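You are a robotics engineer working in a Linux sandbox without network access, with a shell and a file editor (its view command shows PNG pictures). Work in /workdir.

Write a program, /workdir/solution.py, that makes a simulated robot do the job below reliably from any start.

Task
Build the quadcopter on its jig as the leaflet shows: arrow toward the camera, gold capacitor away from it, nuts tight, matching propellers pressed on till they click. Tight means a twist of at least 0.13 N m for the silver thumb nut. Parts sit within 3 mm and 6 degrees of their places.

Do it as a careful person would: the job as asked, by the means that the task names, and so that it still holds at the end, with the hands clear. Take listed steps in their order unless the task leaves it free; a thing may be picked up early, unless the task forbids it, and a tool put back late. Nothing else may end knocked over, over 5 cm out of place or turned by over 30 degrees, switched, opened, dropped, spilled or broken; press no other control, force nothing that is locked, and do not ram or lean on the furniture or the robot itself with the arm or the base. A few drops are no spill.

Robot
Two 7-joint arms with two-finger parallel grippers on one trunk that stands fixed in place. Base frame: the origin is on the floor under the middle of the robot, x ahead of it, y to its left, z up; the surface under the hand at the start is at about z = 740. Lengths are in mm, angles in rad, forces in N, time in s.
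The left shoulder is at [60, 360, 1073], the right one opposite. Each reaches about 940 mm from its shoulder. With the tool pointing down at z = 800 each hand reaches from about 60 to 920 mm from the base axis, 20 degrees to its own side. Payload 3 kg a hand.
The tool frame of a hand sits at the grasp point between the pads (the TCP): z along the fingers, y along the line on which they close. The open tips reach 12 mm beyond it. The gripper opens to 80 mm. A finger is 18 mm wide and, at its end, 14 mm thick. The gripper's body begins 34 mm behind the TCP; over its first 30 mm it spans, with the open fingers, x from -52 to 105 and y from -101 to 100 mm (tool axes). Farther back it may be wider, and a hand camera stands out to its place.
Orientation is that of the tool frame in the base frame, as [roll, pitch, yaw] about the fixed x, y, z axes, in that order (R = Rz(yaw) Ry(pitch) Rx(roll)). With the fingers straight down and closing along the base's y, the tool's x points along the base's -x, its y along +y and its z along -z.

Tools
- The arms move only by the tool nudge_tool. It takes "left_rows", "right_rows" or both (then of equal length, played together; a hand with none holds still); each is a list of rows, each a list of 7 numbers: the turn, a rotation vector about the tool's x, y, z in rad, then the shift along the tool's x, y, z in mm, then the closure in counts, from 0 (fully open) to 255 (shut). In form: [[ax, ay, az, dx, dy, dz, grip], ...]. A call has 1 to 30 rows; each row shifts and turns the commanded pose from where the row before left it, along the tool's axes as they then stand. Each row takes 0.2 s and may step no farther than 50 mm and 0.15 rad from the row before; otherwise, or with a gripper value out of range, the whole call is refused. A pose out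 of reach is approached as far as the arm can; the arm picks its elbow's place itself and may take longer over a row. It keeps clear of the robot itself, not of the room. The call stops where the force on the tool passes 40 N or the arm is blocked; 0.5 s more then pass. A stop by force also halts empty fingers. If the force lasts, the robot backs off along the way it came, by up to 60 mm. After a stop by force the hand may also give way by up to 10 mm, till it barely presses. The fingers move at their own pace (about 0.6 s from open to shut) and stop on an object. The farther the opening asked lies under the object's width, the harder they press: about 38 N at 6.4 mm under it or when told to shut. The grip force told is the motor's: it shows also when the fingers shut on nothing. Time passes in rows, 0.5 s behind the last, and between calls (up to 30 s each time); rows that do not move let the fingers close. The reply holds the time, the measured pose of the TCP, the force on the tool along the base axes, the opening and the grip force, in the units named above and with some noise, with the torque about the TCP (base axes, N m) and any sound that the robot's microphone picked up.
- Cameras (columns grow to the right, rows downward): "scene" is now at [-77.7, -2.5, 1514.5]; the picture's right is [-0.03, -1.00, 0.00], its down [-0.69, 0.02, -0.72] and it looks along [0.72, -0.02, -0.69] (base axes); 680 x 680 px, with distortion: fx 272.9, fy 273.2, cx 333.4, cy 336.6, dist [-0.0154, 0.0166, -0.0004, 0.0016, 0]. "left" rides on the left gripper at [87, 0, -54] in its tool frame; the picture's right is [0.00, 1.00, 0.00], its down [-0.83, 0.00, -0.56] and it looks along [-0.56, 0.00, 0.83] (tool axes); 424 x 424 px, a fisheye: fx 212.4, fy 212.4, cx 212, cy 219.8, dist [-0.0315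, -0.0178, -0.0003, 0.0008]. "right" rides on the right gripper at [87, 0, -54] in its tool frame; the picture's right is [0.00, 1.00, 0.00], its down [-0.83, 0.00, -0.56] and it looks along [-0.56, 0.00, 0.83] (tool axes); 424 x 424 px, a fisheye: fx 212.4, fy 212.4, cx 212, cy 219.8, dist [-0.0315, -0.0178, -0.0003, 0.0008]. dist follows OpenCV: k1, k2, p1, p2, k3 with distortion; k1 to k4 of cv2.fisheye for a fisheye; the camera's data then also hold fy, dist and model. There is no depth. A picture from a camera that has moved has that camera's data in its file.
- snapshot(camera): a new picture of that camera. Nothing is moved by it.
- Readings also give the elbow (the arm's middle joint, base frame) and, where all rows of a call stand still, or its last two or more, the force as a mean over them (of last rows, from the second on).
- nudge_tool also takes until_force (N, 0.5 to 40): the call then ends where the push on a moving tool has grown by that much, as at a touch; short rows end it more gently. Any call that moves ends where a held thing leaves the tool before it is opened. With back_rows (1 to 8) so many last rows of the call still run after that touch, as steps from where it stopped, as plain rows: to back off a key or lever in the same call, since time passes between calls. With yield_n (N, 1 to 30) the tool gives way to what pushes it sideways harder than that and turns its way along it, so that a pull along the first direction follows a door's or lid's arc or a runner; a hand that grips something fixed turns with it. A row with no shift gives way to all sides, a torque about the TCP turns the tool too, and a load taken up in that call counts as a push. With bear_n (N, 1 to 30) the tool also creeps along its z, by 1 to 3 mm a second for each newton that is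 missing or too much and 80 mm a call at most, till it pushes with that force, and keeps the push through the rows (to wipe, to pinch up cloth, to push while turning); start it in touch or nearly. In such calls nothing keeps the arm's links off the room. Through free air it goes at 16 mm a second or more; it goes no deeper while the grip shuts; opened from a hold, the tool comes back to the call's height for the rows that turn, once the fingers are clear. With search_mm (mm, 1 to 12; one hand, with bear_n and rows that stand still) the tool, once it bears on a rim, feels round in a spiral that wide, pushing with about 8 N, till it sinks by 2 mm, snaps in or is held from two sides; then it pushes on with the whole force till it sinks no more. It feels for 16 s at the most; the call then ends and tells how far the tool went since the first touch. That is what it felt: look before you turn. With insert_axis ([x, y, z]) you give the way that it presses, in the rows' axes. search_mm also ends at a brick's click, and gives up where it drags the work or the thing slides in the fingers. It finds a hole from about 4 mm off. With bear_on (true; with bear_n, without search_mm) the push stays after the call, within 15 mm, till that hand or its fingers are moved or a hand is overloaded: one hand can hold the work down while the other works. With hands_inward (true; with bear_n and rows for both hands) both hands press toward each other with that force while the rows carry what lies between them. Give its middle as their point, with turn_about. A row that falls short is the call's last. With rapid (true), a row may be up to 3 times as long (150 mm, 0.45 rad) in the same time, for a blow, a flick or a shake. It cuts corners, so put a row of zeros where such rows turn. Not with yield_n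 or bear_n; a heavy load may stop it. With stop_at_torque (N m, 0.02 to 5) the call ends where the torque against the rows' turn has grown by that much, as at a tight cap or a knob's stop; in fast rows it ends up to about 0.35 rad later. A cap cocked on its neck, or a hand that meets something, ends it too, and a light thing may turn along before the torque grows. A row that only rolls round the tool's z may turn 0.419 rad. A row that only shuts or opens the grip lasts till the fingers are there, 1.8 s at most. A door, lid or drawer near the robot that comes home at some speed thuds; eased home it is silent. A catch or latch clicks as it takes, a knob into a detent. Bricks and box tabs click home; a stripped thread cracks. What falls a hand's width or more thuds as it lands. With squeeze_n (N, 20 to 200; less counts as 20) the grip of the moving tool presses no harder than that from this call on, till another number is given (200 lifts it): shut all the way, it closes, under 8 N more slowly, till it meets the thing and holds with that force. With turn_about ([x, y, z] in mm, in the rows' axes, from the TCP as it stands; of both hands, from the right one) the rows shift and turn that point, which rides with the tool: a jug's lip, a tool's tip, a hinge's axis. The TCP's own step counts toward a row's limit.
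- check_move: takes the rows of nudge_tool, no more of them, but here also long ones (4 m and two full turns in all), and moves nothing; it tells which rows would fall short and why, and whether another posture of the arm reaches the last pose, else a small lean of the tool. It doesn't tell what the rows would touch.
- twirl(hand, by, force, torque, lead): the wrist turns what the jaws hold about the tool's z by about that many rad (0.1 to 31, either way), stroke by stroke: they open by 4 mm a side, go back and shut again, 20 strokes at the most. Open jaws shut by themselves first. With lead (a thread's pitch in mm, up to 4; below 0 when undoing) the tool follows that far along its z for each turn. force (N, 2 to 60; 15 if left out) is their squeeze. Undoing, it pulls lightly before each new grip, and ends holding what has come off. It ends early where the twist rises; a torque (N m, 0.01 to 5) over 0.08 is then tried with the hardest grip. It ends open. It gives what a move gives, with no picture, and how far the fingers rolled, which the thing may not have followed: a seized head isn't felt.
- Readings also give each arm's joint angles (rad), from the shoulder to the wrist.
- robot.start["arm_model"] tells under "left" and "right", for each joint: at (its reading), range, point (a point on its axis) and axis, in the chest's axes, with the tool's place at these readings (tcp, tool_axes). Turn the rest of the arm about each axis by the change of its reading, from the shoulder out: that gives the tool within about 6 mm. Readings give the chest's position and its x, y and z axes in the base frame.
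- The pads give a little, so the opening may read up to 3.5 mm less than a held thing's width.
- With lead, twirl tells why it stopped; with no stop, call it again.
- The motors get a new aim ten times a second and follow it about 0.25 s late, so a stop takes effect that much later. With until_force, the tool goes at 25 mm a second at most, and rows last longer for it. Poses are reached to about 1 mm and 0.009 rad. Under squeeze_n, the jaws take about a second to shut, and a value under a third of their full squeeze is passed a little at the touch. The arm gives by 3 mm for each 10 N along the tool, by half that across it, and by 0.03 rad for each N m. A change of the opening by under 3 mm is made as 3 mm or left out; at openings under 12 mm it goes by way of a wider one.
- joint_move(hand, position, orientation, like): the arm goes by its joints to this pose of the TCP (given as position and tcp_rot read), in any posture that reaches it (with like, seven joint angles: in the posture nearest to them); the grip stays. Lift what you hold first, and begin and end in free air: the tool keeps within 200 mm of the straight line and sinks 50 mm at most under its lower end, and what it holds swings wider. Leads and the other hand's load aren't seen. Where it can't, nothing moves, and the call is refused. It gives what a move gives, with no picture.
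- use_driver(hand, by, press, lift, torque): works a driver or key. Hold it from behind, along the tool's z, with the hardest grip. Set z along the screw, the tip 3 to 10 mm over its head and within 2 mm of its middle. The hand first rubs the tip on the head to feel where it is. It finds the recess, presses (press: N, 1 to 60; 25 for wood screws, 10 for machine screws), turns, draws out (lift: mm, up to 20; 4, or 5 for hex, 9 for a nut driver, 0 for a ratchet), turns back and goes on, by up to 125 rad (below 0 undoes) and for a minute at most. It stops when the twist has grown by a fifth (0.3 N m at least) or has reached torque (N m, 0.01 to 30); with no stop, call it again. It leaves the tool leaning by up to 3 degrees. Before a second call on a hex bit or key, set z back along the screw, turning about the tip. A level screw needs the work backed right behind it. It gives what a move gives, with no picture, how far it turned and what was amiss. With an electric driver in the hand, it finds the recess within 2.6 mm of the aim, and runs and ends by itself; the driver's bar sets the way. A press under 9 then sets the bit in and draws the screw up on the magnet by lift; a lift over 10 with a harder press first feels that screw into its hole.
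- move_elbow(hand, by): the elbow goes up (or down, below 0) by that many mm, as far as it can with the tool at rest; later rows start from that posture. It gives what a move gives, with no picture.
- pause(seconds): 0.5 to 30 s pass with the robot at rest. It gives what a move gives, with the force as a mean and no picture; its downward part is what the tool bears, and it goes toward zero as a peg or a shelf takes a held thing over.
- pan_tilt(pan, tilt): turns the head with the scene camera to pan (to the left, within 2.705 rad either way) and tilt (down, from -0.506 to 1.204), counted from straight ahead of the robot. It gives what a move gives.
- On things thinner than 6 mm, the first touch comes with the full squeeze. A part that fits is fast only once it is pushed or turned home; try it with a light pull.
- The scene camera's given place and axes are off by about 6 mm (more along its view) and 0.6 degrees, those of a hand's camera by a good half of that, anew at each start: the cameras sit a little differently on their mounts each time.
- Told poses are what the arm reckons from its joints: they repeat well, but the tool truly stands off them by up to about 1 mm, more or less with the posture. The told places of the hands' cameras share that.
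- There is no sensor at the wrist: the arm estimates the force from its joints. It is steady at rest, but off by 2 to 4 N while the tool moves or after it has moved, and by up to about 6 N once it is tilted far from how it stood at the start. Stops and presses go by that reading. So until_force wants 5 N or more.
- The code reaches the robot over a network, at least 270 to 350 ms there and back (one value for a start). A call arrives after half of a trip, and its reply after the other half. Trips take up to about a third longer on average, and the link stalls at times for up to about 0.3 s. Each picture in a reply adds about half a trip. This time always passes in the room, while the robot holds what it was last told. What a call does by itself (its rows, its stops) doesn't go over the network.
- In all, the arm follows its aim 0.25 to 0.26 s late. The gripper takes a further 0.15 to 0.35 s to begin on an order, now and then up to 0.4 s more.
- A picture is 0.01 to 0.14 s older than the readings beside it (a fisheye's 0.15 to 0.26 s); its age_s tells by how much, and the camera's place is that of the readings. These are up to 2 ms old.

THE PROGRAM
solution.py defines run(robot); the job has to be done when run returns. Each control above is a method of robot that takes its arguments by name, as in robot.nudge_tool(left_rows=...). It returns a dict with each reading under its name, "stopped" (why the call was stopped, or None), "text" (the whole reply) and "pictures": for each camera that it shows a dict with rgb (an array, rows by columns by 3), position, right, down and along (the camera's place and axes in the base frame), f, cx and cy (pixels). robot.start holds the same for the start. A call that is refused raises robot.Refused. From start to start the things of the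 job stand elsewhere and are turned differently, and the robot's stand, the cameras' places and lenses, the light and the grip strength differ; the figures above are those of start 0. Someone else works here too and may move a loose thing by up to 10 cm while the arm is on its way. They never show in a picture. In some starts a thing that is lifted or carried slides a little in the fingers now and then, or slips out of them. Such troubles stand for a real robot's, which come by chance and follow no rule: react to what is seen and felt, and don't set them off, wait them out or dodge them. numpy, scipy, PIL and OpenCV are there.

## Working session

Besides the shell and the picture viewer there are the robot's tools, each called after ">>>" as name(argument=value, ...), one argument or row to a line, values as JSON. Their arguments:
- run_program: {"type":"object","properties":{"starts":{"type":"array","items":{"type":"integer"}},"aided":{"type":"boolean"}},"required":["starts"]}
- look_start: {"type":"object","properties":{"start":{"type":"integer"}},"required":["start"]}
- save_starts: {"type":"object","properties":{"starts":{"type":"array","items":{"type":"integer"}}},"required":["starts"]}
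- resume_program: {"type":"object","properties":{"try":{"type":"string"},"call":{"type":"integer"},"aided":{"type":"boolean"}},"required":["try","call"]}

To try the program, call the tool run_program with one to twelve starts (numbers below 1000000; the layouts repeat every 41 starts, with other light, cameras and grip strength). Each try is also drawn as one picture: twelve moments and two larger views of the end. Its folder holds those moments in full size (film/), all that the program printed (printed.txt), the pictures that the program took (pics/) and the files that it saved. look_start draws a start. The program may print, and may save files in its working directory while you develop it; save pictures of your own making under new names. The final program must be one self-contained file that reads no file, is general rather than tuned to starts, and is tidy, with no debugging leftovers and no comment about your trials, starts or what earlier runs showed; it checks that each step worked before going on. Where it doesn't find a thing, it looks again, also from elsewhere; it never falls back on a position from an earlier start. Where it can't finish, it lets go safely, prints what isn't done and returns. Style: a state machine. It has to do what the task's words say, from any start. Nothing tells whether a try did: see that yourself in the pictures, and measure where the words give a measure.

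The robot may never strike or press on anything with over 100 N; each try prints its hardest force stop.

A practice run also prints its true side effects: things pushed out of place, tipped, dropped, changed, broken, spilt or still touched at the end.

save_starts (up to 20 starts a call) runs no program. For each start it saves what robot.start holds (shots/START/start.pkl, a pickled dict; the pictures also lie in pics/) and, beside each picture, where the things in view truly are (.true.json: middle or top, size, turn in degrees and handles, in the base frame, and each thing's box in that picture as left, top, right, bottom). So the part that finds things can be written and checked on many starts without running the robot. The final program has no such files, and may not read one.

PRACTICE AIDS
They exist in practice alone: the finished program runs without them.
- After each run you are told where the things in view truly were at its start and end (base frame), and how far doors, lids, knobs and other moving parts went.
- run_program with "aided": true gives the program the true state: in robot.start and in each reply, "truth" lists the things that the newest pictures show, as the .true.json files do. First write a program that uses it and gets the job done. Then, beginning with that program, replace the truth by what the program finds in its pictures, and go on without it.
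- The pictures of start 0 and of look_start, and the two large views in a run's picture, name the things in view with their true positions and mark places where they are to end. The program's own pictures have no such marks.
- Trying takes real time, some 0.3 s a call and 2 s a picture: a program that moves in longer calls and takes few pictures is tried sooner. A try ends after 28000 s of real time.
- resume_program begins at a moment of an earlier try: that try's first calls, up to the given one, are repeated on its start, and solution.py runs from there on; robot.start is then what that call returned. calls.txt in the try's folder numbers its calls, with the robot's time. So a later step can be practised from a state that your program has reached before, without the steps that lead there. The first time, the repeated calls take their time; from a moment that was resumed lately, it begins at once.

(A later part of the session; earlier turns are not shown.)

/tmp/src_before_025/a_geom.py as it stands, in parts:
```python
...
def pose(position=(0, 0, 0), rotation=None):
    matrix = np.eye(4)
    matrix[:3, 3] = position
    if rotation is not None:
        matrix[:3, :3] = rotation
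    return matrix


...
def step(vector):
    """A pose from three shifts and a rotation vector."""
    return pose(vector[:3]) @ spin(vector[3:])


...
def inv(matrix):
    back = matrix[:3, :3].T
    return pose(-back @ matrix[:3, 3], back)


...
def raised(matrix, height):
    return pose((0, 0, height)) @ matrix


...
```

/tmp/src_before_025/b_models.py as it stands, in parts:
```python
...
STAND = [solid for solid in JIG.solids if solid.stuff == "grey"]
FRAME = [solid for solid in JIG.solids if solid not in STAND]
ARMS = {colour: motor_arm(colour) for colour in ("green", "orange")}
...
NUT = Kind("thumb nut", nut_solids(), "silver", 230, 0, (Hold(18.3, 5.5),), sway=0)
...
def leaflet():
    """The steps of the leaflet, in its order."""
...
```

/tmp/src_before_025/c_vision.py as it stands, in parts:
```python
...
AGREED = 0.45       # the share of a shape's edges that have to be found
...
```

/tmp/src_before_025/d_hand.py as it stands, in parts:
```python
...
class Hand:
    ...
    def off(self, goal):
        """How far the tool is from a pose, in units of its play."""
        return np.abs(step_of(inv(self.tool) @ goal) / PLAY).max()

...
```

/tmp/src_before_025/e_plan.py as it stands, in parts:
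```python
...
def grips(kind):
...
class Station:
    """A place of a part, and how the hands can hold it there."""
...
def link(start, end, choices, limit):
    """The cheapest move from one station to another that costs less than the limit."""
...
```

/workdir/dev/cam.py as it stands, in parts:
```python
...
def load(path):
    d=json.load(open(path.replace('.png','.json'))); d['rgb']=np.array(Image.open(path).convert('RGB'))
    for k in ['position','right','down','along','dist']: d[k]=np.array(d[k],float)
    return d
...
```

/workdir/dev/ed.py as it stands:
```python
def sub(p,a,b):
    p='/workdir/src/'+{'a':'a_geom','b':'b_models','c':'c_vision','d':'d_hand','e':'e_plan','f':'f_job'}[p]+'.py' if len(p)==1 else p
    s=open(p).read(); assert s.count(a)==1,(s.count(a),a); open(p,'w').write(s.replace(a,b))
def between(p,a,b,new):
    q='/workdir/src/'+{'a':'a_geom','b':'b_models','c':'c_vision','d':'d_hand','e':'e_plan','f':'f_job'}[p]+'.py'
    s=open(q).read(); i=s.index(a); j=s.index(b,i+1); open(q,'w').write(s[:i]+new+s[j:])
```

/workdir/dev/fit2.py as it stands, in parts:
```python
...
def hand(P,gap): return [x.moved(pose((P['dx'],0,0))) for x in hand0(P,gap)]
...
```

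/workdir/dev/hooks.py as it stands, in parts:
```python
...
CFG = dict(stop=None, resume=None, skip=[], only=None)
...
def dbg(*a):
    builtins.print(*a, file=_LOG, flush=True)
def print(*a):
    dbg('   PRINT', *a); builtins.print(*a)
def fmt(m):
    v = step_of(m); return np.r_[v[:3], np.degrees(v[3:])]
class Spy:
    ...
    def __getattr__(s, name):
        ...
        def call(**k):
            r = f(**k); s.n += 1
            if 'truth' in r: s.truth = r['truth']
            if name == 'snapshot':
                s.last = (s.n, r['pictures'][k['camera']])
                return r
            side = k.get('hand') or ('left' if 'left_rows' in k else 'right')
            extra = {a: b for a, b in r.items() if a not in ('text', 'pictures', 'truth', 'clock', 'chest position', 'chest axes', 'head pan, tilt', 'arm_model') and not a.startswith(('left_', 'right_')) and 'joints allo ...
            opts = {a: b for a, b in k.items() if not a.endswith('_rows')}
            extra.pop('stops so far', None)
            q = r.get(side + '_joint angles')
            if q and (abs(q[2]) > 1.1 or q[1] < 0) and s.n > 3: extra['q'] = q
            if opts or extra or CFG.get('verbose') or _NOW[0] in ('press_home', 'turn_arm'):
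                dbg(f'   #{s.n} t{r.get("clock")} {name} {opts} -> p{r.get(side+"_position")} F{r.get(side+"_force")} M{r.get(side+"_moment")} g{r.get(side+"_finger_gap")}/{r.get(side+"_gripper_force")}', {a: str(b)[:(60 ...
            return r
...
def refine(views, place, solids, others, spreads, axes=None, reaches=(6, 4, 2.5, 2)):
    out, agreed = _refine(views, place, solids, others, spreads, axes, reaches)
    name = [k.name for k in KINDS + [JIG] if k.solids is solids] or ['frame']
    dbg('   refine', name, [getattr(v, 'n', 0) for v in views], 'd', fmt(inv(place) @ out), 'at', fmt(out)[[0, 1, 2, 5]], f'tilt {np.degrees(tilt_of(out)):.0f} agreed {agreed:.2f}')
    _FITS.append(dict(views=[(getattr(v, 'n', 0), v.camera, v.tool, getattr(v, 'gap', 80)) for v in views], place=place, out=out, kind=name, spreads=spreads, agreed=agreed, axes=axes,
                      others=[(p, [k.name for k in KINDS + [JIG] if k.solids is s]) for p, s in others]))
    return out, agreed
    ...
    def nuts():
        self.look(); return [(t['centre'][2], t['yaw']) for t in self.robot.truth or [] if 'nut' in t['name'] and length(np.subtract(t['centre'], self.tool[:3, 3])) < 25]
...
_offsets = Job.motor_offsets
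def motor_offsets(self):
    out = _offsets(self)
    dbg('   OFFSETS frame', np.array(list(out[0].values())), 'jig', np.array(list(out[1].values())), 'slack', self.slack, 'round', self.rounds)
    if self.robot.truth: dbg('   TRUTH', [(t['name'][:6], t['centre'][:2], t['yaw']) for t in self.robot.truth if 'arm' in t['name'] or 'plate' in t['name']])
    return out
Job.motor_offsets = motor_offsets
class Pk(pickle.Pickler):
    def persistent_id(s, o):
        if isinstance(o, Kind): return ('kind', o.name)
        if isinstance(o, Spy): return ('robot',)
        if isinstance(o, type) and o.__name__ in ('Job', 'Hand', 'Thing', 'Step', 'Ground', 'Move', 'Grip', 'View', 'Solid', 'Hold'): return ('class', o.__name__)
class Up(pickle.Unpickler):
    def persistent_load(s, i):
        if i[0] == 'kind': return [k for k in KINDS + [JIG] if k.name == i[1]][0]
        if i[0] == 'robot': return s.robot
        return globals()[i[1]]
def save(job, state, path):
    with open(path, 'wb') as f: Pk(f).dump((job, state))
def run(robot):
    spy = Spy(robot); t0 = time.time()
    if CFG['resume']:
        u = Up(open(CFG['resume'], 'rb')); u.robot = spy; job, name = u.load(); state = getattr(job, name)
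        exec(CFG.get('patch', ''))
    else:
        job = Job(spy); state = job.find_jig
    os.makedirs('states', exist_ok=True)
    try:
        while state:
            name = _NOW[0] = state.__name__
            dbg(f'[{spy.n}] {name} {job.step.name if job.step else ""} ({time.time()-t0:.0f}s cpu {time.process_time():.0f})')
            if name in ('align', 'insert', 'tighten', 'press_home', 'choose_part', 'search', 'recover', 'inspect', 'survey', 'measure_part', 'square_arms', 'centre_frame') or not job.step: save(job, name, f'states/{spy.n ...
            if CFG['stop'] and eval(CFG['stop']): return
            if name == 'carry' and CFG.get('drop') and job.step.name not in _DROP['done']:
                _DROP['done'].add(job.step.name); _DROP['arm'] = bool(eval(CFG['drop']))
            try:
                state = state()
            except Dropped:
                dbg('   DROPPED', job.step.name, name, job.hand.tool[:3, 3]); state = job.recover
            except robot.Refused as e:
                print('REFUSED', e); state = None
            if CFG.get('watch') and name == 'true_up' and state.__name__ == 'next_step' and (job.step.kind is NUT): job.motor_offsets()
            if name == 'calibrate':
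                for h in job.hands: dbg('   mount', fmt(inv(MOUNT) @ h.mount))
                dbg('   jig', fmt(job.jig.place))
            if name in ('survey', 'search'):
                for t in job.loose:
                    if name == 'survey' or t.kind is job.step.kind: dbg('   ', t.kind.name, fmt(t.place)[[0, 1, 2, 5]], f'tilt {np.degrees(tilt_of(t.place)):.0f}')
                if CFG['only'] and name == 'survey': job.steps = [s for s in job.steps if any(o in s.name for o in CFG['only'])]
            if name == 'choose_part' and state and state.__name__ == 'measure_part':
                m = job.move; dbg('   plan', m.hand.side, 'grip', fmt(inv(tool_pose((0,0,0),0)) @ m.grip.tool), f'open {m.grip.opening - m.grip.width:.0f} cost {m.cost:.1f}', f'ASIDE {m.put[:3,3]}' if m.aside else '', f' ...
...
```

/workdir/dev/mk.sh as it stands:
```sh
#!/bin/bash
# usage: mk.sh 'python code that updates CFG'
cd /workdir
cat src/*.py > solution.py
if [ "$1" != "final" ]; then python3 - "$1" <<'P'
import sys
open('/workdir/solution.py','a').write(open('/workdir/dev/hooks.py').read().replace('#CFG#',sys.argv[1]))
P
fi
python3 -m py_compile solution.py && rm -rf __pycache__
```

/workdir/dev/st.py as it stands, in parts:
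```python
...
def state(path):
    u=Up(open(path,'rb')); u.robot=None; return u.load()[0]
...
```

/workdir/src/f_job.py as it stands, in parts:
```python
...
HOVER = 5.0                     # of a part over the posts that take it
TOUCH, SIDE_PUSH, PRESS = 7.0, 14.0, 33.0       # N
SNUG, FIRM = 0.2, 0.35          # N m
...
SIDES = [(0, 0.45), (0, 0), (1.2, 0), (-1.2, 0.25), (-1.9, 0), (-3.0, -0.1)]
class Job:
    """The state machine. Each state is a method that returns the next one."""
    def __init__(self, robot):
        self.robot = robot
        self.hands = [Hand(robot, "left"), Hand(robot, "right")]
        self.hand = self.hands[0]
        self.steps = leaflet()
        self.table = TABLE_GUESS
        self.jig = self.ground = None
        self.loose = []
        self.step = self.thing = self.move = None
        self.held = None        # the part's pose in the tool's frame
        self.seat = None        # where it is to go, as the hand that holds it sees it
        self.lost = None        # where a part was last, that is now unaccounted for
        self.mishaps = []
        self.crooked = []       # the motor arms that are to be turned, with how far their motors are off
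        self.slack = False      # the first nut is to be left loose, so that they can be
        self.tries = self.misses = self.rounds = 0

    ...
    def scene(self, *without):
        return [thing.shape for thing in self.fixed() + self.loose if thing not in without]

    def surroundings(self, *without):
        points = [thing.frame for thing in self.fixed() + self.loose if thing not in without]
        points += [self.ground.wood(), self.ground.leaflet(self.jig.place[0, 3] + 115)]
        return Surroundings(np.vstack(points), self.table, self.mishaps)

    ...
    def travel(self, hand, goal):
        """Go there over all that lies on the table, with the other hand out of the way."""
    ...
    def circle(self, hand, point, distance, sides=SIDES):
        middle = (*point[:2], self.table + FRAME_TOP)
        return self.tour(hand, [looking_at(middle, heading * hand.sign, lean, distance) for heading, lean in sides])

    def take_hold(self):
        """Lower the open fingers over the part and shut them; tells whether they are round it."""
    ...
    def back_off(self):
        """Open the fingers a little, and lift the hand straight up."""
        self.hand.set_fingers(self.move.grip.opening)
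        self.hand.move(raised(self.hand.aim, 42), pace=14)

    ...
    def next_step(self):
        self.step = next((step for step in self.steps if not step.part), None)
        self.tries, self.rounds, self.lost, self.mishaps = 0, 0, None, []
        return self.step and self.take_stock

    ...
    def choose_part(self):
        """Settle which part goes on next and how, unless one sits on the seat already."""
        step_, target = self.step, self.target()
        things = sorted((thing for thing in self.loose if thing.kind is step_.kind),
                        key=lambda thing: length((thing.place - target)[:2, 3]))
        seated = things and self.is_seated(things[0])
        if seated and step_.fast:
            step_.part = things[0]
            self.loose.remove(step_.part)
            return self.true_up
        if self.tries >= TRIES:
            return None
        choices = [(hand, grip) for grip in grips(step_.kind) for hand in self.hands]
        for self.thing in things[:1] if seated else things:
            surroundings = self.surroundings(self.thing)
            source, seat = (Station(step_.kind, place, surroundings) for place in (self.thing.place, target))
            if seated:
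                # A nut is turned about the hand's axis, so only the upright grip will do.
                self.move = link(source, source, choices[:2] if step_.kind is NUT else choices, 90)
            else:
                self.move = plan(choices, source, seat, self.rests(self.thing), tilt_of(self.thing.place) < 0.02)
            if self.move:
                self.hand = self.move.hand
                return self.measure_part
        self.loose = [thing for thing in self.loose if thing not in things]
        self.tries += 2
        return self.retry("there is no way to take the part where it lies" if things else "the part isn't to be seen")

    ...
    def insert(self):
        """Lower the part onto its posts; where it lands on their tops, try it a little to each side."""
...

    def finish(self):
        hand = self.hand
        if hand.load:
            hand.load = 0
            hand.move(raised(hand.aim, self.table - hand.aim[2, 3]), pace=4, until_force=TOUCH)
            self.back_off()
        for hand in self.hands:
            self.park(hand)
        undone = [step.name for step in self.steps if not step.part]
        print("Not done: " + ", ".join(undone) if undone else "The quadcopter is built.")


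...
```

```bash
cd /workdir && ls runs/024_start53/states | sort -n | tr '\n' ' ' && python3 - <<'P'
import sys; sys.path.insert(0,'/workdir/dev')
from ed import *
sub('f','''        self.crooked = []       # the motor arms that are to be turned, with how far their motors are off
        self.slack = False      # the first nut is to be left loose, so that they can be
''','''        self.slack = False      # the present nut is to be left loose for a while
''')
sub('f','''        self.steps = leaflet()
''','''        self.steps = leaflet()
        self.arms, self.nuts = ([step_ for step_ in self.steps if step_.kind in kinds]
                                for kinds in (ARMS.values(), [NUT]))
''')
sub('f','''        self.step = next((step for step in self.steps if not step.part), None)
        self.tries, self.rounds, self.lost, self.mishaps = 0, 0, None, []
''','''        if self.step in self.nuts and all(nut.part for nut in self.nuts):
            return self.straighten_arm if self.slack else self.true_up
        self.step = next((step_ for step_ in self.steps if not step_.part), None)
        self.tries, self.lost, self.mishaps = 0, None, []
''')
sub('f','''            self.loose.remove(step_.part)
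            return self.true_up
''','''            self.loose.remove(step_.part)
            return self.next_step
''')
between('f','    def motor_offsets(self):','    def finish(self):','''    def motor_offsets(self):
        """How far the motors stand aside: of their places on the frame, and of their places on the jig."""
        views = self.circle(self.hand, self.jig.place[:3, 3], 200, SIDES[:3])
        for arm in self.arms:
            place, agreed = refine(views, arm.part.place, arm.kind.solids, self.scene(arm.part),
                                   [0.6, 3, 0.4, 0.001, 0.001, 0.03])
            arm.part.place = place if agreed > AGREED else arm.part.place
        frame, _ = refine(views, self.jig.place, FRAME, self.scene(self.jig) + [(self.jig.place, STAND)],
                          [0.5, 0.5, 0.5, 0.001, 0.001, 0.02])
        return np.array([[(inv(base @ arm.seat) @ arm.part.place)[1, 3] for arm in self.arms]
                         for base in (frame, self.jig.place)])

    def push_motor(self, arm, offset):
        """Take a motor arm by its motor, and push it across by as much as it is off."""
        station = Station(arm.kind, arm.place, self.surroundings(arm))
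        choices = [(hand, grip) for grip in grips(arm.kind) for hand in self.hands if grip.width > 20]
        move = link(station, station, choices, 90)
        if not move:
            return
        self.move, self.hand, hand = move, move.hand, move.hand
        hand.opening = move.grip.opening
        if self.travel(hand, raised(move.pick, 40)) and self.take_hold():
            start, way = hand.tool, -np.sign(offset) * arm.place[:3, 1]
            for _ in range(16):
                if (hand.tool - start)[:3, 3] @ way < abs(offset) - 0.3 and -hand.force @ way < SIDE_PUSH:
                    hand.move(pose(1.5 * way) @ hand.aim)
            for _ in range(3):
                if -hand.force @ way > 4:
                    hand.move(pose(0.3 * (hand.force @ way) * way) @ hand.aim)
        self.back_off()

    def rework(self, nut):
        """Take a nut up again: to slacken it, or to tighten it after that."""
        self.loose.append(nut.part)
        self.step, self.slack, self.tries = nut, not self.slack, 0
        nut.part, nut.fast = None, False
        return self.choose_part

    def true_up(self):
        """Turning the nuts shakes the motor arms on their bolts and the frame in the jig: see how they have ended."""
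        on_frame, on_jig = self.motor_offsets()
        worst, askew = np.abs(on_frame).argmax(), (on_jig.max() + on_jig.min()) / 2
        self.rounds += 1
        if abs(on_frame[worst]) > 1.9 and self.rounds <= 5:
            return self.rework(self.nuts[worst])
        if abs(askew) > 0.8 and self.rounds <= 8:
            self.push_motor(self.arms[0].part, askew)
            return self.true_up
        self.step = None
        return self.next_step

    def straighten_arm(self):
        corner = self.nuts.index(self.step)
        for _ in range(5):
            offset = self.motor_offsets()[0, corner]
            if abs(offset) < 0.9:
                break
            self.push_motor(self.arms[corner].part, offset)
        return self.rework(self.step)

''')
H='/workdir/dev/hooks.py'
sub(H,"            if CFG.get('watch') and name == 'true_up' and state.__name__ == 'next_step' and (job.step.kind is NUT): job.motor_offsets()\n","")
sub(H,"'square_arms', 'centre_frame')","'true_up', 'straighten_arm')")
sub(H,"np.array(list(out[0].values())), 'jig', np.array(list(out[1].values()))","out[0], 'jig', out[1]")
sub(H,"('press_home', 'turn_arm')","('press_home',) or _PUSH[0]")
sub(H,"class Pk(","""_PUSH = [False]; _push = Job.push_motor
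def push_motor(self, arm, offset):
    dbg('   PUSH', fmt(arm.place)[:2], round(offset, 2)); _PUSH[0] = CFG.get('pushlog'); _push(self, arm, offset); _PUSH[0] = False
Job.push_motor = push_motor
class Pk(""")
P
dev/mk.sh "CFG.update(resume='/workdir/runs/024_start53/states/485_true_up.pkl', call0=485, pushlog=True, patch='job.slack=False; job.rounds=0; job.arms=job.steps[:4]; job.nuts=[s for s in job.steps if s.kind is NUT]', stop='job.step and job.step.base and name==\"take_stock\"')"; sed -n 480,490p runs/024_start53/calls.txt | cut -c1-150
```

```text
308_choose_part.pkl 308_measure_part.pkl 323_align.pkl 325_insert.pkl 328_inspect.pkl 329_choose_part.pkl 329_measure_part.pkl 341_run_down.pkl 350_inspect.pkl 351_choose_part.pkl 351_measure_part.pkl 365_align.pkl 368_insert.pkl 371_inspect.pkl 372_choose_part.pkl 372_measure_part.pkl 381_run_down.pkl 390_inspect.pkl 391_choose_part.pkl 391_measure_part.pkl 407_align.pkl 412_insert.pkl 415_inspect.pkl 416_choose_part.pkl 416_measure_part.pkl 424_run_down.pkl 435_inspect.pkl 436_choose_part.pkl 436_measure_part.pkl 452_align.pkl 456_insert.pkl 459_inspect.pkl 460_choose_part.pkl 460_measure_part.pkl 475_run_down.pkl 484_inspect.pkl 485_choose_part.pkl 485_true_up.pkl 525_true_up.pkl 562_true_up.pkl 602_true_up.pkl 637_true_up.pkl 679_true_up.pkl 690_choose_part.pkl 690_measure_part.pkl 701_tighten.pkl 710_inspect.pkl 711_choose_part.pkl 711_measure_part.pkl 727_tighten.pkl 736_inspect.pkl 737_choose_part.pkl 737_measure_part.pkl 749_tighten.pkl 758_inspect.pkl 759_choose_part.pkl 759_measure_part.pkl 773_tighten.pkl 782_inspect.pkl 783_choose_part.pkl 783_true_up.pkl 803_true_up.pkl 480 1592.6 s snapshot
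481 1620.1 s twirl
482 1620.4 s snapshot
483 1621.8 s nudge_tool
484 1623.4 s nudge_tool
485 1623.7 s snapshot
486 1630.8 s nudge_tool
487 1633.8 s nudge_tool
488 1634.8 s nudge_tool
489 1635.9 s nudge_tool
490 1636.3 s snapshot
```

>>> resume_program(
  try="024_start53",
  call=485,
  aided=true,
)

```text
start 53: the program ran to its end; ended at 2167 s after 260 calls; force stops 0; side effects: none; picture: runs/026_start53/film.png
truly, at the start (base frame, mm): orange motor arm middle [679.0, 459.0, 778.0], turned 1.0 degrees; green motor arm middle [680.0, 399.0, 778.0], turned 1.0 degrees; orange motor arm middle [682.0, 279.0, 778.0], turned 1.0 degrees; green motor arm middle [681.0, 339.0, 778.0], turned 1.0 degrees; speed controller middle [773.0, -282.0, 763.0], turned -82.0 degrees; flight controller middle [858.0, -270.0, 763.0], turned -82.0 degrees; top plate middle [836.0, -400.0, 765.0], turned -82.0 degrees; red sleeve middle [688.0, -279.0, 763.0], turned -82.0 degrees; red sleeve middle [696.0, -338.0, 763.0], turned -82.0 degrees; red sleeve middle [704.0, -398.0, 763.0], turned -82.0 degrees; red sleeve middle [713.0, -457.0, 763.0], turned -82.0 degrees; small orange propeller middle [884.0, 340.0, 750.0], turned 14.0 degrees; small green propeller middle [833.0, 444.0, 750.0], turned 13.0 degrees; small orange propeller middle [882.0, 166.0, 750.0], turned -8.0 degrees; small green propeller middle [846.0, 260.0, 750.0], turned -32.0 degrees; silver thumb nut middle [623.0, -288.0, 755.0], turned -172.0 degrees
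truly, at the end (base frame, mm): orange motor arm middle [697.0, 54.0, 780.0], turned 135.0 degrees; green motor arm middle [695.0, -53.0, 780.0], turned -135.0 degrees; orange motor arm middle [803.0, -53.0, 780.0], turned -45.0 degrees; green motor arm middle [803.0, 54.0, 780.0], turned 45.0 degrees; speed controller middle [754.0, 0.0, 774.0], turned -90.0 degrees; flight controller middle [750.0, 0.0, 783.0], turned -90.0 degrees; top plate middle [750.0, 1.0, 806.0], turned -90.0 degrees; red sleeve middle [782.0, -32.0, 784.0], turned -63.0 degrees; red sleeve middle [717.0, -32.0, 784.0], turned -70.0 degrees; red sleeve middle [718.0, 33.0, 784.0], turned -85.0 degrees; small orange propeller middle [884.0, 340.0, 750.0], turned 14.0 degrees; small green propeller middle [833.0, 444.0, 750.0], turned 13.0 degrees; small orange propeller middle [882.0, 166.0, 750.0], turned -8.0 degrees; small green propeller middle [846.0, 260.0, 750.0], turned -32.0 degrees; silver thumb nut middle [782.0, 32.0, 809.0], turned 170.0 degrees; silver thumb nut middle [782.0, -32.0, 809.0], turned 145.0 degrees
```

```bash
cd /workdir; grep -n "OFFSETS\|PUSH\|NUT\|PRINT\|slacken\|tighten\|nudge_tool {} " runs/026_start53/log.txt | sed -E 's/ M\[[^]]*\]//; s/nudge_tool \{\} -> //' | cut -c1-150
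```

```text
7:   OFFSETS frame [ 2.81  0.81 -0.83 -2.25] jig [ 1.05 -0.38 -2.48 -4.47] slack False round 0
17:[507] slacken far left nut (20s cpu 3)
19:   NUT [(809.0, 174.0)] (-1.501, False) [(810.0, -96.0)]
31:   OFFSETS frame [ 2.52  0.96 -0.69 -2.33] jig [ 2.73  2.15  0.39 -2.23] slack True round 1
33:   PUSH [835.91  89.73] 2.52
34:   #524 t1709.6 p[833.3, 92.1, 824.4] F[2.3, 0.4, 0.3] g41.0/0.1 {}
35:   #525 t1710.6 p[833.2, 92.4, 824.2] F[2.9, 0.7, -0.2] g41.0/0.0 {}
38:   #528 t1716.7 p[832.7, 92.5, 784.6] F[2.2, -0.4, 0.6] g27.0/34.0 {}
39:   #529 t1717.7 p[833.7, 92.0, 784.5] F[-1.9, 3.0, 0.5] g27.0/33.8 {}
40:   #530 t1718.9 p[834.6, 91.0, 784.6] F[-0.5, 2.9, 0.5] g27.0/33.5 {}
41:   #531 t1721.0 p[834.7, 91.1, 784.7] F[2.0, 0.7, 0.6] g40.0/0.1 {}
42:   #532 t1722.7 p[835.4, 91.0, 826.8] F[1.8, 1.3, 1.4] g40.0/0.0 {}
48:   OFFSETS frame [ 2.66  0.74 -0.95 -2.09] jig [ 0.96 -0.24 -2.47 -4.33] slack True round 1
50:   PUSH [837.06  88.38] 2.66
51:   #543 t1746.5 p[833.9, 91.1, 825.1] F[3.5, 0.4, 0.6] g40.0/0.1 {}
52:   #544 t1747.5 p[833.6, 91.0, 824.4] F[4.1, 0.2, 0.4] g40.0/0.0 {}
55:   #547 t1753.6 p[834.2, 91.6, 784.7] F[3.1, 2.3, -1.4] g27.0/33.9 {}
56:   #548 t1754.7 p[834.6, 91.4, 784.7] F[0.0, 3.6, -0.9] g27.0/34.2 {}
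57:   #549 t1755.7 p[834.7, 90.8, 784.6] F[-3.7, 5.8, -0.2] g27.0/34.1 {}
58:   #550 t1756.7 p[835.0, 90.6, 784.6] F[-5.4, 8.2, -0.1] g27.0/34.0 {}
59:   #551 t1757.8 p[835.5, 90.3, 784.7] F[-7.7, 8.8, 1.2] g27.0/33.6 {}
60:   #552 t1758.8 p[836.5, 89.0, 784.7] F[-8.3, 9.6, 1.2] g27.0/34.4 {}
61:   #553 t1759.8 p[836.5, 88.9, 784.7] F[3.3, 2.4, -0.9] g26.9/34.1 {}
62:   #554 t1761.7 p[836.5, 88.9, 784.7] F[3.2, 0.2, -0.7] g41.0/0.0 {}
63:   #555 t1763.4 p[836.6, 88.3, 826.1] F[3.5, 1.1, -0.9] g41.0/0.1 {}
69:   OFFSETS frame [ 0.09  0.85 -0.79 -2.22] jig [-1.87 -0.59 -2.38 -4.32] slack True round 1
79:[569] tighten far left nut (129s cpu 7)
81:   NUT [(810.0, -98.0)] (1.501, True) [(809.0, 172.0)]
83:   NUT  (0.035, True) [(809.0, 171.0)]
85:   NUT  (1.204, False) [(809.0, 169.0)]
97:   OFFSETS frame [ 0.    0.83 -0.82 -2.03] jig [-1.8  -0.35 -2.37 -4.2 ] slack False round 1
107:[597] slacken near left nut (217s cpu 9)
109:   NUT [(809.0, 153.0)] (-1.501, False) [(809.0, -142.0)]
121:   OFFSETS frame [-0.25  0.68 -0.79 -2.14] jig [ 0.25  1.49  0.02 -1.64] slack True round 2
123:   PUSH [662.65  88.84] -2.14
124:   #616 t1912.1 p[665.8, 92.1, 824.2] F[2.6, 0.8, 2.4] g40.6/0.1 {}
125:   #617 t1913.1 p[666.1, 91.8, 824.9] F[2.8, 0.6, 2.1] g40.6/0.0 {}
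128:   #620 t1919.3 p[666.2, 91.8, 785.1] F[2.3, 2.1, 1.1] g27.0/33.9 {}
129:   #621 t1920.3 p[665.3, 91.6, 785.1] F[5.3, 2.3, -0.1] g27.0/33.9 {}
130:   #622 t1921.4 p[665.1, 91.4, 785.1] F[4.4, 4.3, 1.1] g27.0/33.9 {}
131:   #623 t1922.5 p[664.8, 90.9, 785.0] F[6.2, 6.0, -0.2] g27.0/34.1 {}
132:   #624 t1923.5 p[664.5, 90.5, 785.0] F[11.0, 5.2, 0.2] g27.0/34.3 {}
133:   #625 t1924.5 p[664.5, 90.5, 784.9] F[2.0, 5.3, 0.9] g27.0/33.9 {}
134:   #626 t1925.6 p[664.9, 90.7, 784.9] F[0.9, 3.0, 0.8] g27.0/33.7 {}
135:   #627 t1927.2 p[665.0, 90.8, 784.9] F[3.2, 1.2, 0.5] g40.0/0.0 {}
136:   #628 t1928.8 p[665.3, 91.0, 826.5] F[1.7, 0.9, 0.3] g40.0/0.1 {}
142:   OFFSETS frame [-0.01  1.15 -0.54 -1.49] jig [ 1.16  2.9   1.16 -0.37] slack True round 2
144:   PUSH [661.86  87.83] -1.49
145:   #638 t1949.8 p[665.3, 90.6, 824.5] F[2.0, 1.0, 0.8] g40.0/0.1 {}
146:   #639 t1950.8 p[665.2, 90.8, 824.7] F[2.0, 0.7, 0.5] g40.0/0.1 {}
149:   #642 t1956.8 p[665.2, 90.9, 784.7] F[2.4, 0.3, 4.3] g27.0/34.0 {}
150:   #643 t1957.8 p[664.6, 90.5, 784.6] F[6.4, 1.9, 2.5] g27.0/33.8 {}
151:   #644 t1958.9 p[664.4, 90.3, 784.6] F[7.0, 2.2, 1.9] g27.0/33.8 {}
152:   #645 t1960.0 p[664.2, 90.1, 784.6] F[7.0, 3.0, 2.8] g27.0/33.8 {}
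153:   #646 t1961.0 p[664.1, 90.0, 784.4] F[5.0, 0.3, 2.4] g27.0/33.8 {}
154:   #647 t1962.7 p[663.0, 89.0, 784.3] F[2.2, -0.6, 2.7] g40.0/0.1 {}
155:   #648 t1964.3 p[663.0, 88.9, 826.6] F[3.6, 0.0, 0.4] g40.0/0.0 {}
161:   OFFSETS frame [-0.03  0.88 -0.83 -0.92] jig [1.92 3.34 1.44 0.83] slack True round 2
163:   PUSH [660.99  87.  ] -0.92
164:   #655 t1982.1 p[663.4, 89.2, 825.3] F[4.0, 1.3, 3.3] g40.0/0.1 {}
165:   #656 t1983.3 p[663.3, 90.2, 824.3] F[3.3, 2.0, 2.5] g40.0/0.1 {}
166:   #657 t1984.3 p[663.3, 90.3, 824.2] F[3.5, 1.9, 2.4] g40.0/0.0 {}
169:   #660 t1990.4 p[663.5, 89.6, 785.0] F[2.6, -1.3, 2.3] g27.0/33.8 {}
170:   #661 t1991.5 p[663.3, 89.5, 785.0] F[5.7, 1.0, 1.7] g27.0/34.4 {}
171:   #662 t1992.6 p[663.1, 89.3, 785.0] F[9.7, 1.6, 2.3] g27.0/33.9 {}
172:   #663 t1993.6 p[662.8, 88.7, 785.1] F[9.4, 4.3, 1.5] g27.0/33.6 {}
173:   #664 t1994.6 p[663.0, 88.8, 785.0] F[3.9, 0.8, 2.9] g27.0/33.8 {}
174:   #665 t1996.3 p[662.5, 88.3, 785.0] F[3.0, 0.1, 1.0] g40.0/0.1 {}
175:   #666 t1997.9 p[661.8, 88.6, 826.6] F[3.7, 0.2, -0.5] g40.0/0.0 {}
181:   OFFSETS frame [ 0.22  1.14 -0.54  0.05] jig [1.99 3.56 1.47 1.41] slack True round 2
191:[685] tighten near left nut (354s cpu 15)
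193:   NUT [(809.0, -141.0)] (0.733, True) [(809.0, 164.0)]
195:   NUT  (0.035, True) [(809.0, 159.0)]
197:   NUT  (1.204, False) []
209:   OFFSETS frame [ 0.16  0.91 -0.54 -0.13] jig [-2.04 -0.51 -2.25 -2.62] slack False round 2
211:   PUSH [839.32  86.39] -1.57
212:   #705 t2098.3 p[836.0, 89.3, 825.1] F[2.1, 1.9, 1.5] g40.0/0.0 {}
213:   #706 t2099.3 p[835.8, 89.4, 824.7] F[2.4, 2.1, 0.7] g40.0/0.1 {}
214:   #707 t2100.4 p[835.8, 89.4, 824.7] F[2.2, 2.2, 0.4] g40.0/0.0 {}
217:   #710 t2106.6 p[836.5, 89.3, 785.0] F[4.4, 0.2, 1.1] g27.0/34.0 {}
218:   #711 t2107.7 p[835.7, 90.2, 785.1] F[5.2, -0.5, 1.2] g27.0/34.4 {}
219:   #712 t2108.7 p[835.3, 90.7, 785.3] F[6.6, -1.1, 2.0] g27.0/34.3 {}
220:   #713 t2109.8 p[835.4, 90.7, 785.3] F[5.4, -0.6, 2.4] g27.0/34.1 {}
221:   #714 t2110.9 p[836.1, 89.8, 785.0] F[4.0, 0.8, 2.1] g27.0/34.7 {}
222:   #715 t2112.5 p[836.1, 89.8, 785.0] F[3.7, 0.7, 1.9] g40.0/0.1 {}
223:   #716 t2114.2 p[835.9, 89.6, 827.0] F[3.2, 1.2, -0.5] g40.0/0.0 {}
230:   OFFSETS frame [-0.05  0.79 -0.84 -0.46] jig [-1.4   0.14 -1.9  -2.2 ] slack False round 3
232:   PUSH [838.75  86.73] -1.03
233:   #727 t2137.9 p[835.7, 89.4, 825.4] F[3.5, 1.3, 0.3] g40.0/0.1 {}
234:   #728 t2139.0 p[835.5, 89.3, 825.3] F[3.4, 1.0, 0.6] g40.0/0.1 {}
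235:   #729 t2140.0 p[835.5, 89.0, 824.1] F[3.5, 1.4, 0.6] g40.0/0.1 {}
236:   #730 t2141.0 p[835.6, 89.3, 824.4] F[3.4, 1.7, 0.5] g40.0/0.0 {}
237:   #731 t2142.1 p[835.6, 89.3, 824.3] F[3.5, 1.5, 0.6] g40.0/0.0 {}
240:   #734 t2148.2 p[835.7, 89.7, 784.8] F[3.3, 2.3, 2.3] g27.0/34.6 {}
241:   #735 t2149.3 p[835.2, 90.5, 785.0] F[4.7, 0.3, 1.0] g27.0/34.1 {}
242:   #736 t2150.9 p[834.2, 90.5, 784.8] F[2.4, 0.7, 1.4] g40.0/0.0 {}
243:   #737 t2152.5 p[834.0, 90.9, 826.9] F[2.8, 0.9, -0.6] g40.0/0.0 {}
250:   OFFSETS frame [ 0.59  1.18 -0.5   0.1 ] jig [-0.14  0.75 -1.23 -0.92] slack False round 4
```

View /workdir/runs/020_start54/film.png

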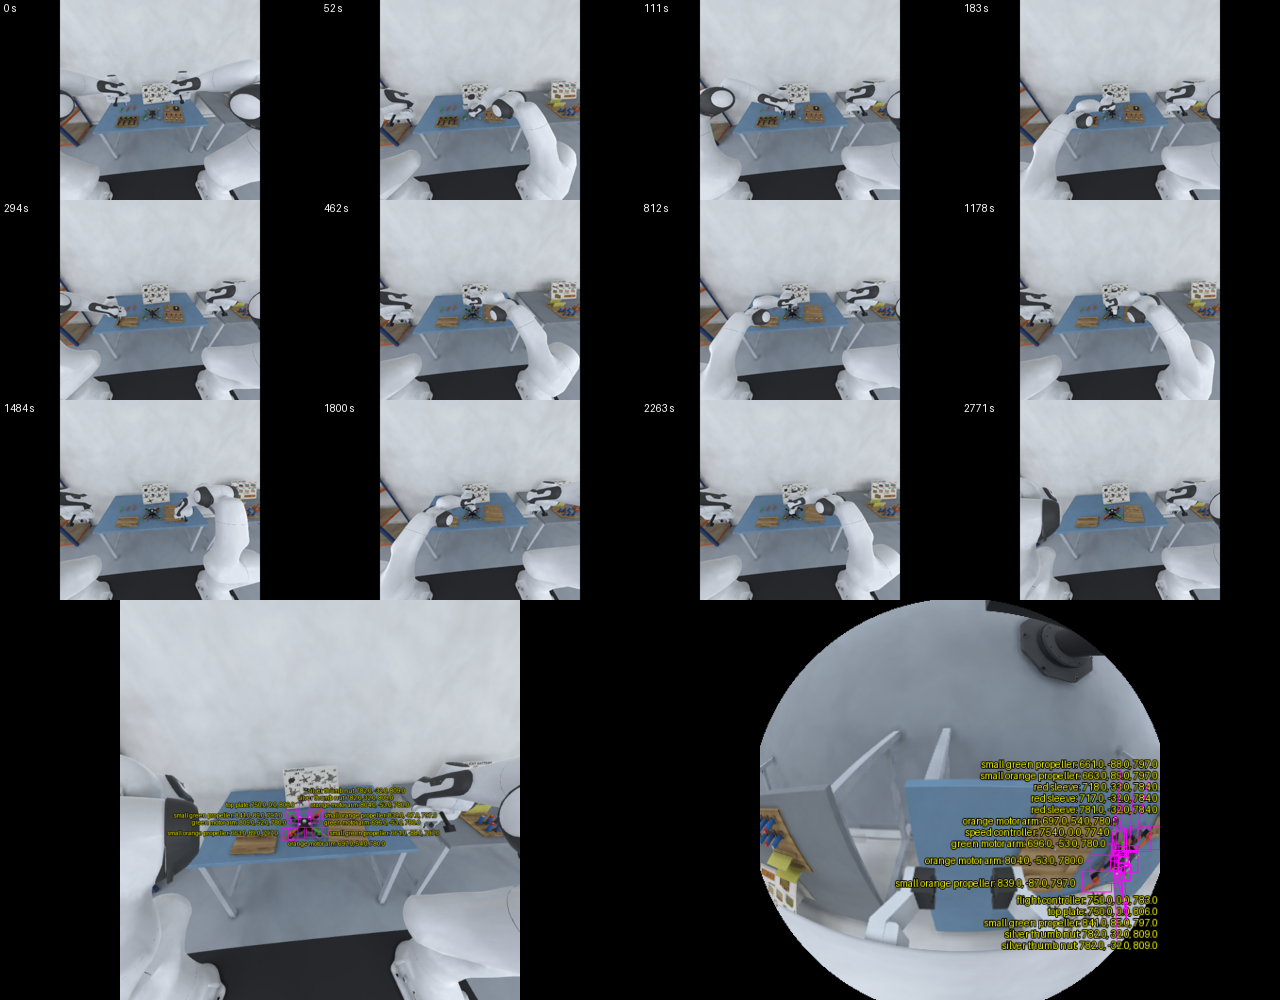

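```bash
cd /workdir && ls runs/020_start54 runs/020_start54/film; python3 -c "
import json
t=json.load(open('shots/0/pics/000_scene.true.json')) if __import__('os').path.exists('shots/0/pics/000_scene.true.json') else None
print(json.dumps(t)[:1800])"; ls shots/0 shots/0/pics
```

```text
runs/020_start54:
calls.txt
film
film.png
fits.pkl
log.txt
pics
printed.txt
solution.py
states

runs/020_start54/film:
00_0s.png
01_52s.png
02_111s.png
03_183s.png
04_294s.png
05_462s.png
06_812s.png
07_1178s.png
08_1484s.png
09_1800s.png
10_2263s.png
11_2771s.png
{"time_s": 0.0, "things": [{"name": "orange motor arm", "centre": [670.0, 366.0, 778.0], "size": [126.0, 28.0, 33.0], "yaw": -5.0, "tilt": 0, "foot_top_z": [762.0, 795.0], "box": [227, 330, 242, 357]}, {"name": "green motor arm", "centre": [665.0, 306.0, 778.0], "size": [126.0, 28.0, 33.0], "yaw": -5.0, "tilt": 0, "foot_top_z": [762.0, 795.0], "box": [243, 331, 257, 358]}, {"name": "orange motor arm", "centre": [655.0, 187.0, 778.0], "size": [126.0, 28.0, 33.0], "yaw": -5.0, "tilt": 0, "foot_top_z": [762.0, 795.0], "box": [275, 332, 286, 360]}, {"name": "green motor arm", "centre": [660.0, 247.0, 778.0], "size": [126.0, 28.0, 33.0], "yaw": -5.0, "tilt": 0, "foot_top_z": [762.0, 795.0], "box": [259, 332, 271, 359]}, {"name": "speed controller", "centre": [828.0, -231.0, 763.0], "size": [42.0, 50.0, 10.0], "yaw": -98.0, "tilt": 0, "foot_top_z": [758.0, 767.0], "box": [376, 312, 386, 321]}, {"name": "flight controller", "centre": [913.0, -244.0, 763.0], "size": [39.0, 39.0, 10.0], "yaw": -98.0, "tilt": 0, "foot_top_z": [758.0, 767.0], "box": [376, 300, 385, 308]}, {"name": "top plate", "centre": [855.0, -362.0, 765.0], "size": [82.0, 82.0, 15.0], "yaw": -98.0, "tilt": 0, "foot_top_z": [758.0, 773.0], "box": [399, 305, 419, 319]},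 {"name": "red sleeve", "centre": [747.0, -204.0, 763.0], "size": [12.0, 12.0, 30.0], "yaw": -98.0, "tilt": 0, "foot_top_z": [748.0, 778.0], "box": [375, 325, 379, 333]}, {"name": "red sleeve", "centre": [738.0, -263.0, 763.0], "size": [12.0, 12.0, 30.0], "yaw": -98.0, "tilt": 0, "foot_top_z": [748.0, 778.0], "box": [390, 326, 394, 333]}, {"name": "red sleeve", "centre": [729.0, -323.0, 763.0], "size": [12.0, 12.0, 30.0], "yaw": -98.0, "tilt": 0, "foot_top_z": [748.0, 778.0], "box": [405, 327, 409, 334]}, {"name": "red sleeve", "centre": [720.0, -3
shots/0:
pics
start.pkl

shots/0/pics:
000_left.json
000_left.png
000_left.true.json
000_right.json
000_right.png
000_right.true.json
000_scene.json
000_scene.png
000_scene.true.json
```

```bash
cd /workdir && python3 - <<'P'
import sys; sys.path.insert(0,'/workdir/dev')
from ed import *
sub('f','''            start, way = hand.tool, -np.sign(offset) * arm.place[:3, 1]
            for _ in range(16):
                if (hand.tool - start)[:3, 3] @ way < abs(offset) - 0.3 and -hand.force @ way < SIDE_PUSH:
                    hand.move(pose(1.5 * way) @ hand.aim)
            for _ in range(3):
                if -hand.force @ way > 4:
                    hand.move(pose(0.3 * (hand.force @ way) * way) @ hand.aim)
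''','''            start, at_rest, way = hand.tool, hand.force, -np.sign(offset) * arm.place[:3, 1]
            for _ in range(16):
                if (hand.tool - start)[:3, 3] @ way < abs(offset) - 0.3 and (at_rest - hand.force) @ way < SIDE_PUSH:
                    hand.move(pose(1.5 * way) @ hand.aim)
            for _ in range(3):
                push = (at_rest - hand.force) @ way
                if push > 5:
                    hand.move(pose(-0.3 * push * way) @ hand.aim)
''')
sub('f','7.0, 14.0, 33.0','7.0, 18.0, 33.0')
sub('f','''        undone = [step.name for step in self.steps if not step.part]
''','''        undone = [step.name for step in self.steps if not step.part or (self.slack and step is self.step)]
''')
P
dev/mk.sh ""
```

```text
(no output)
```

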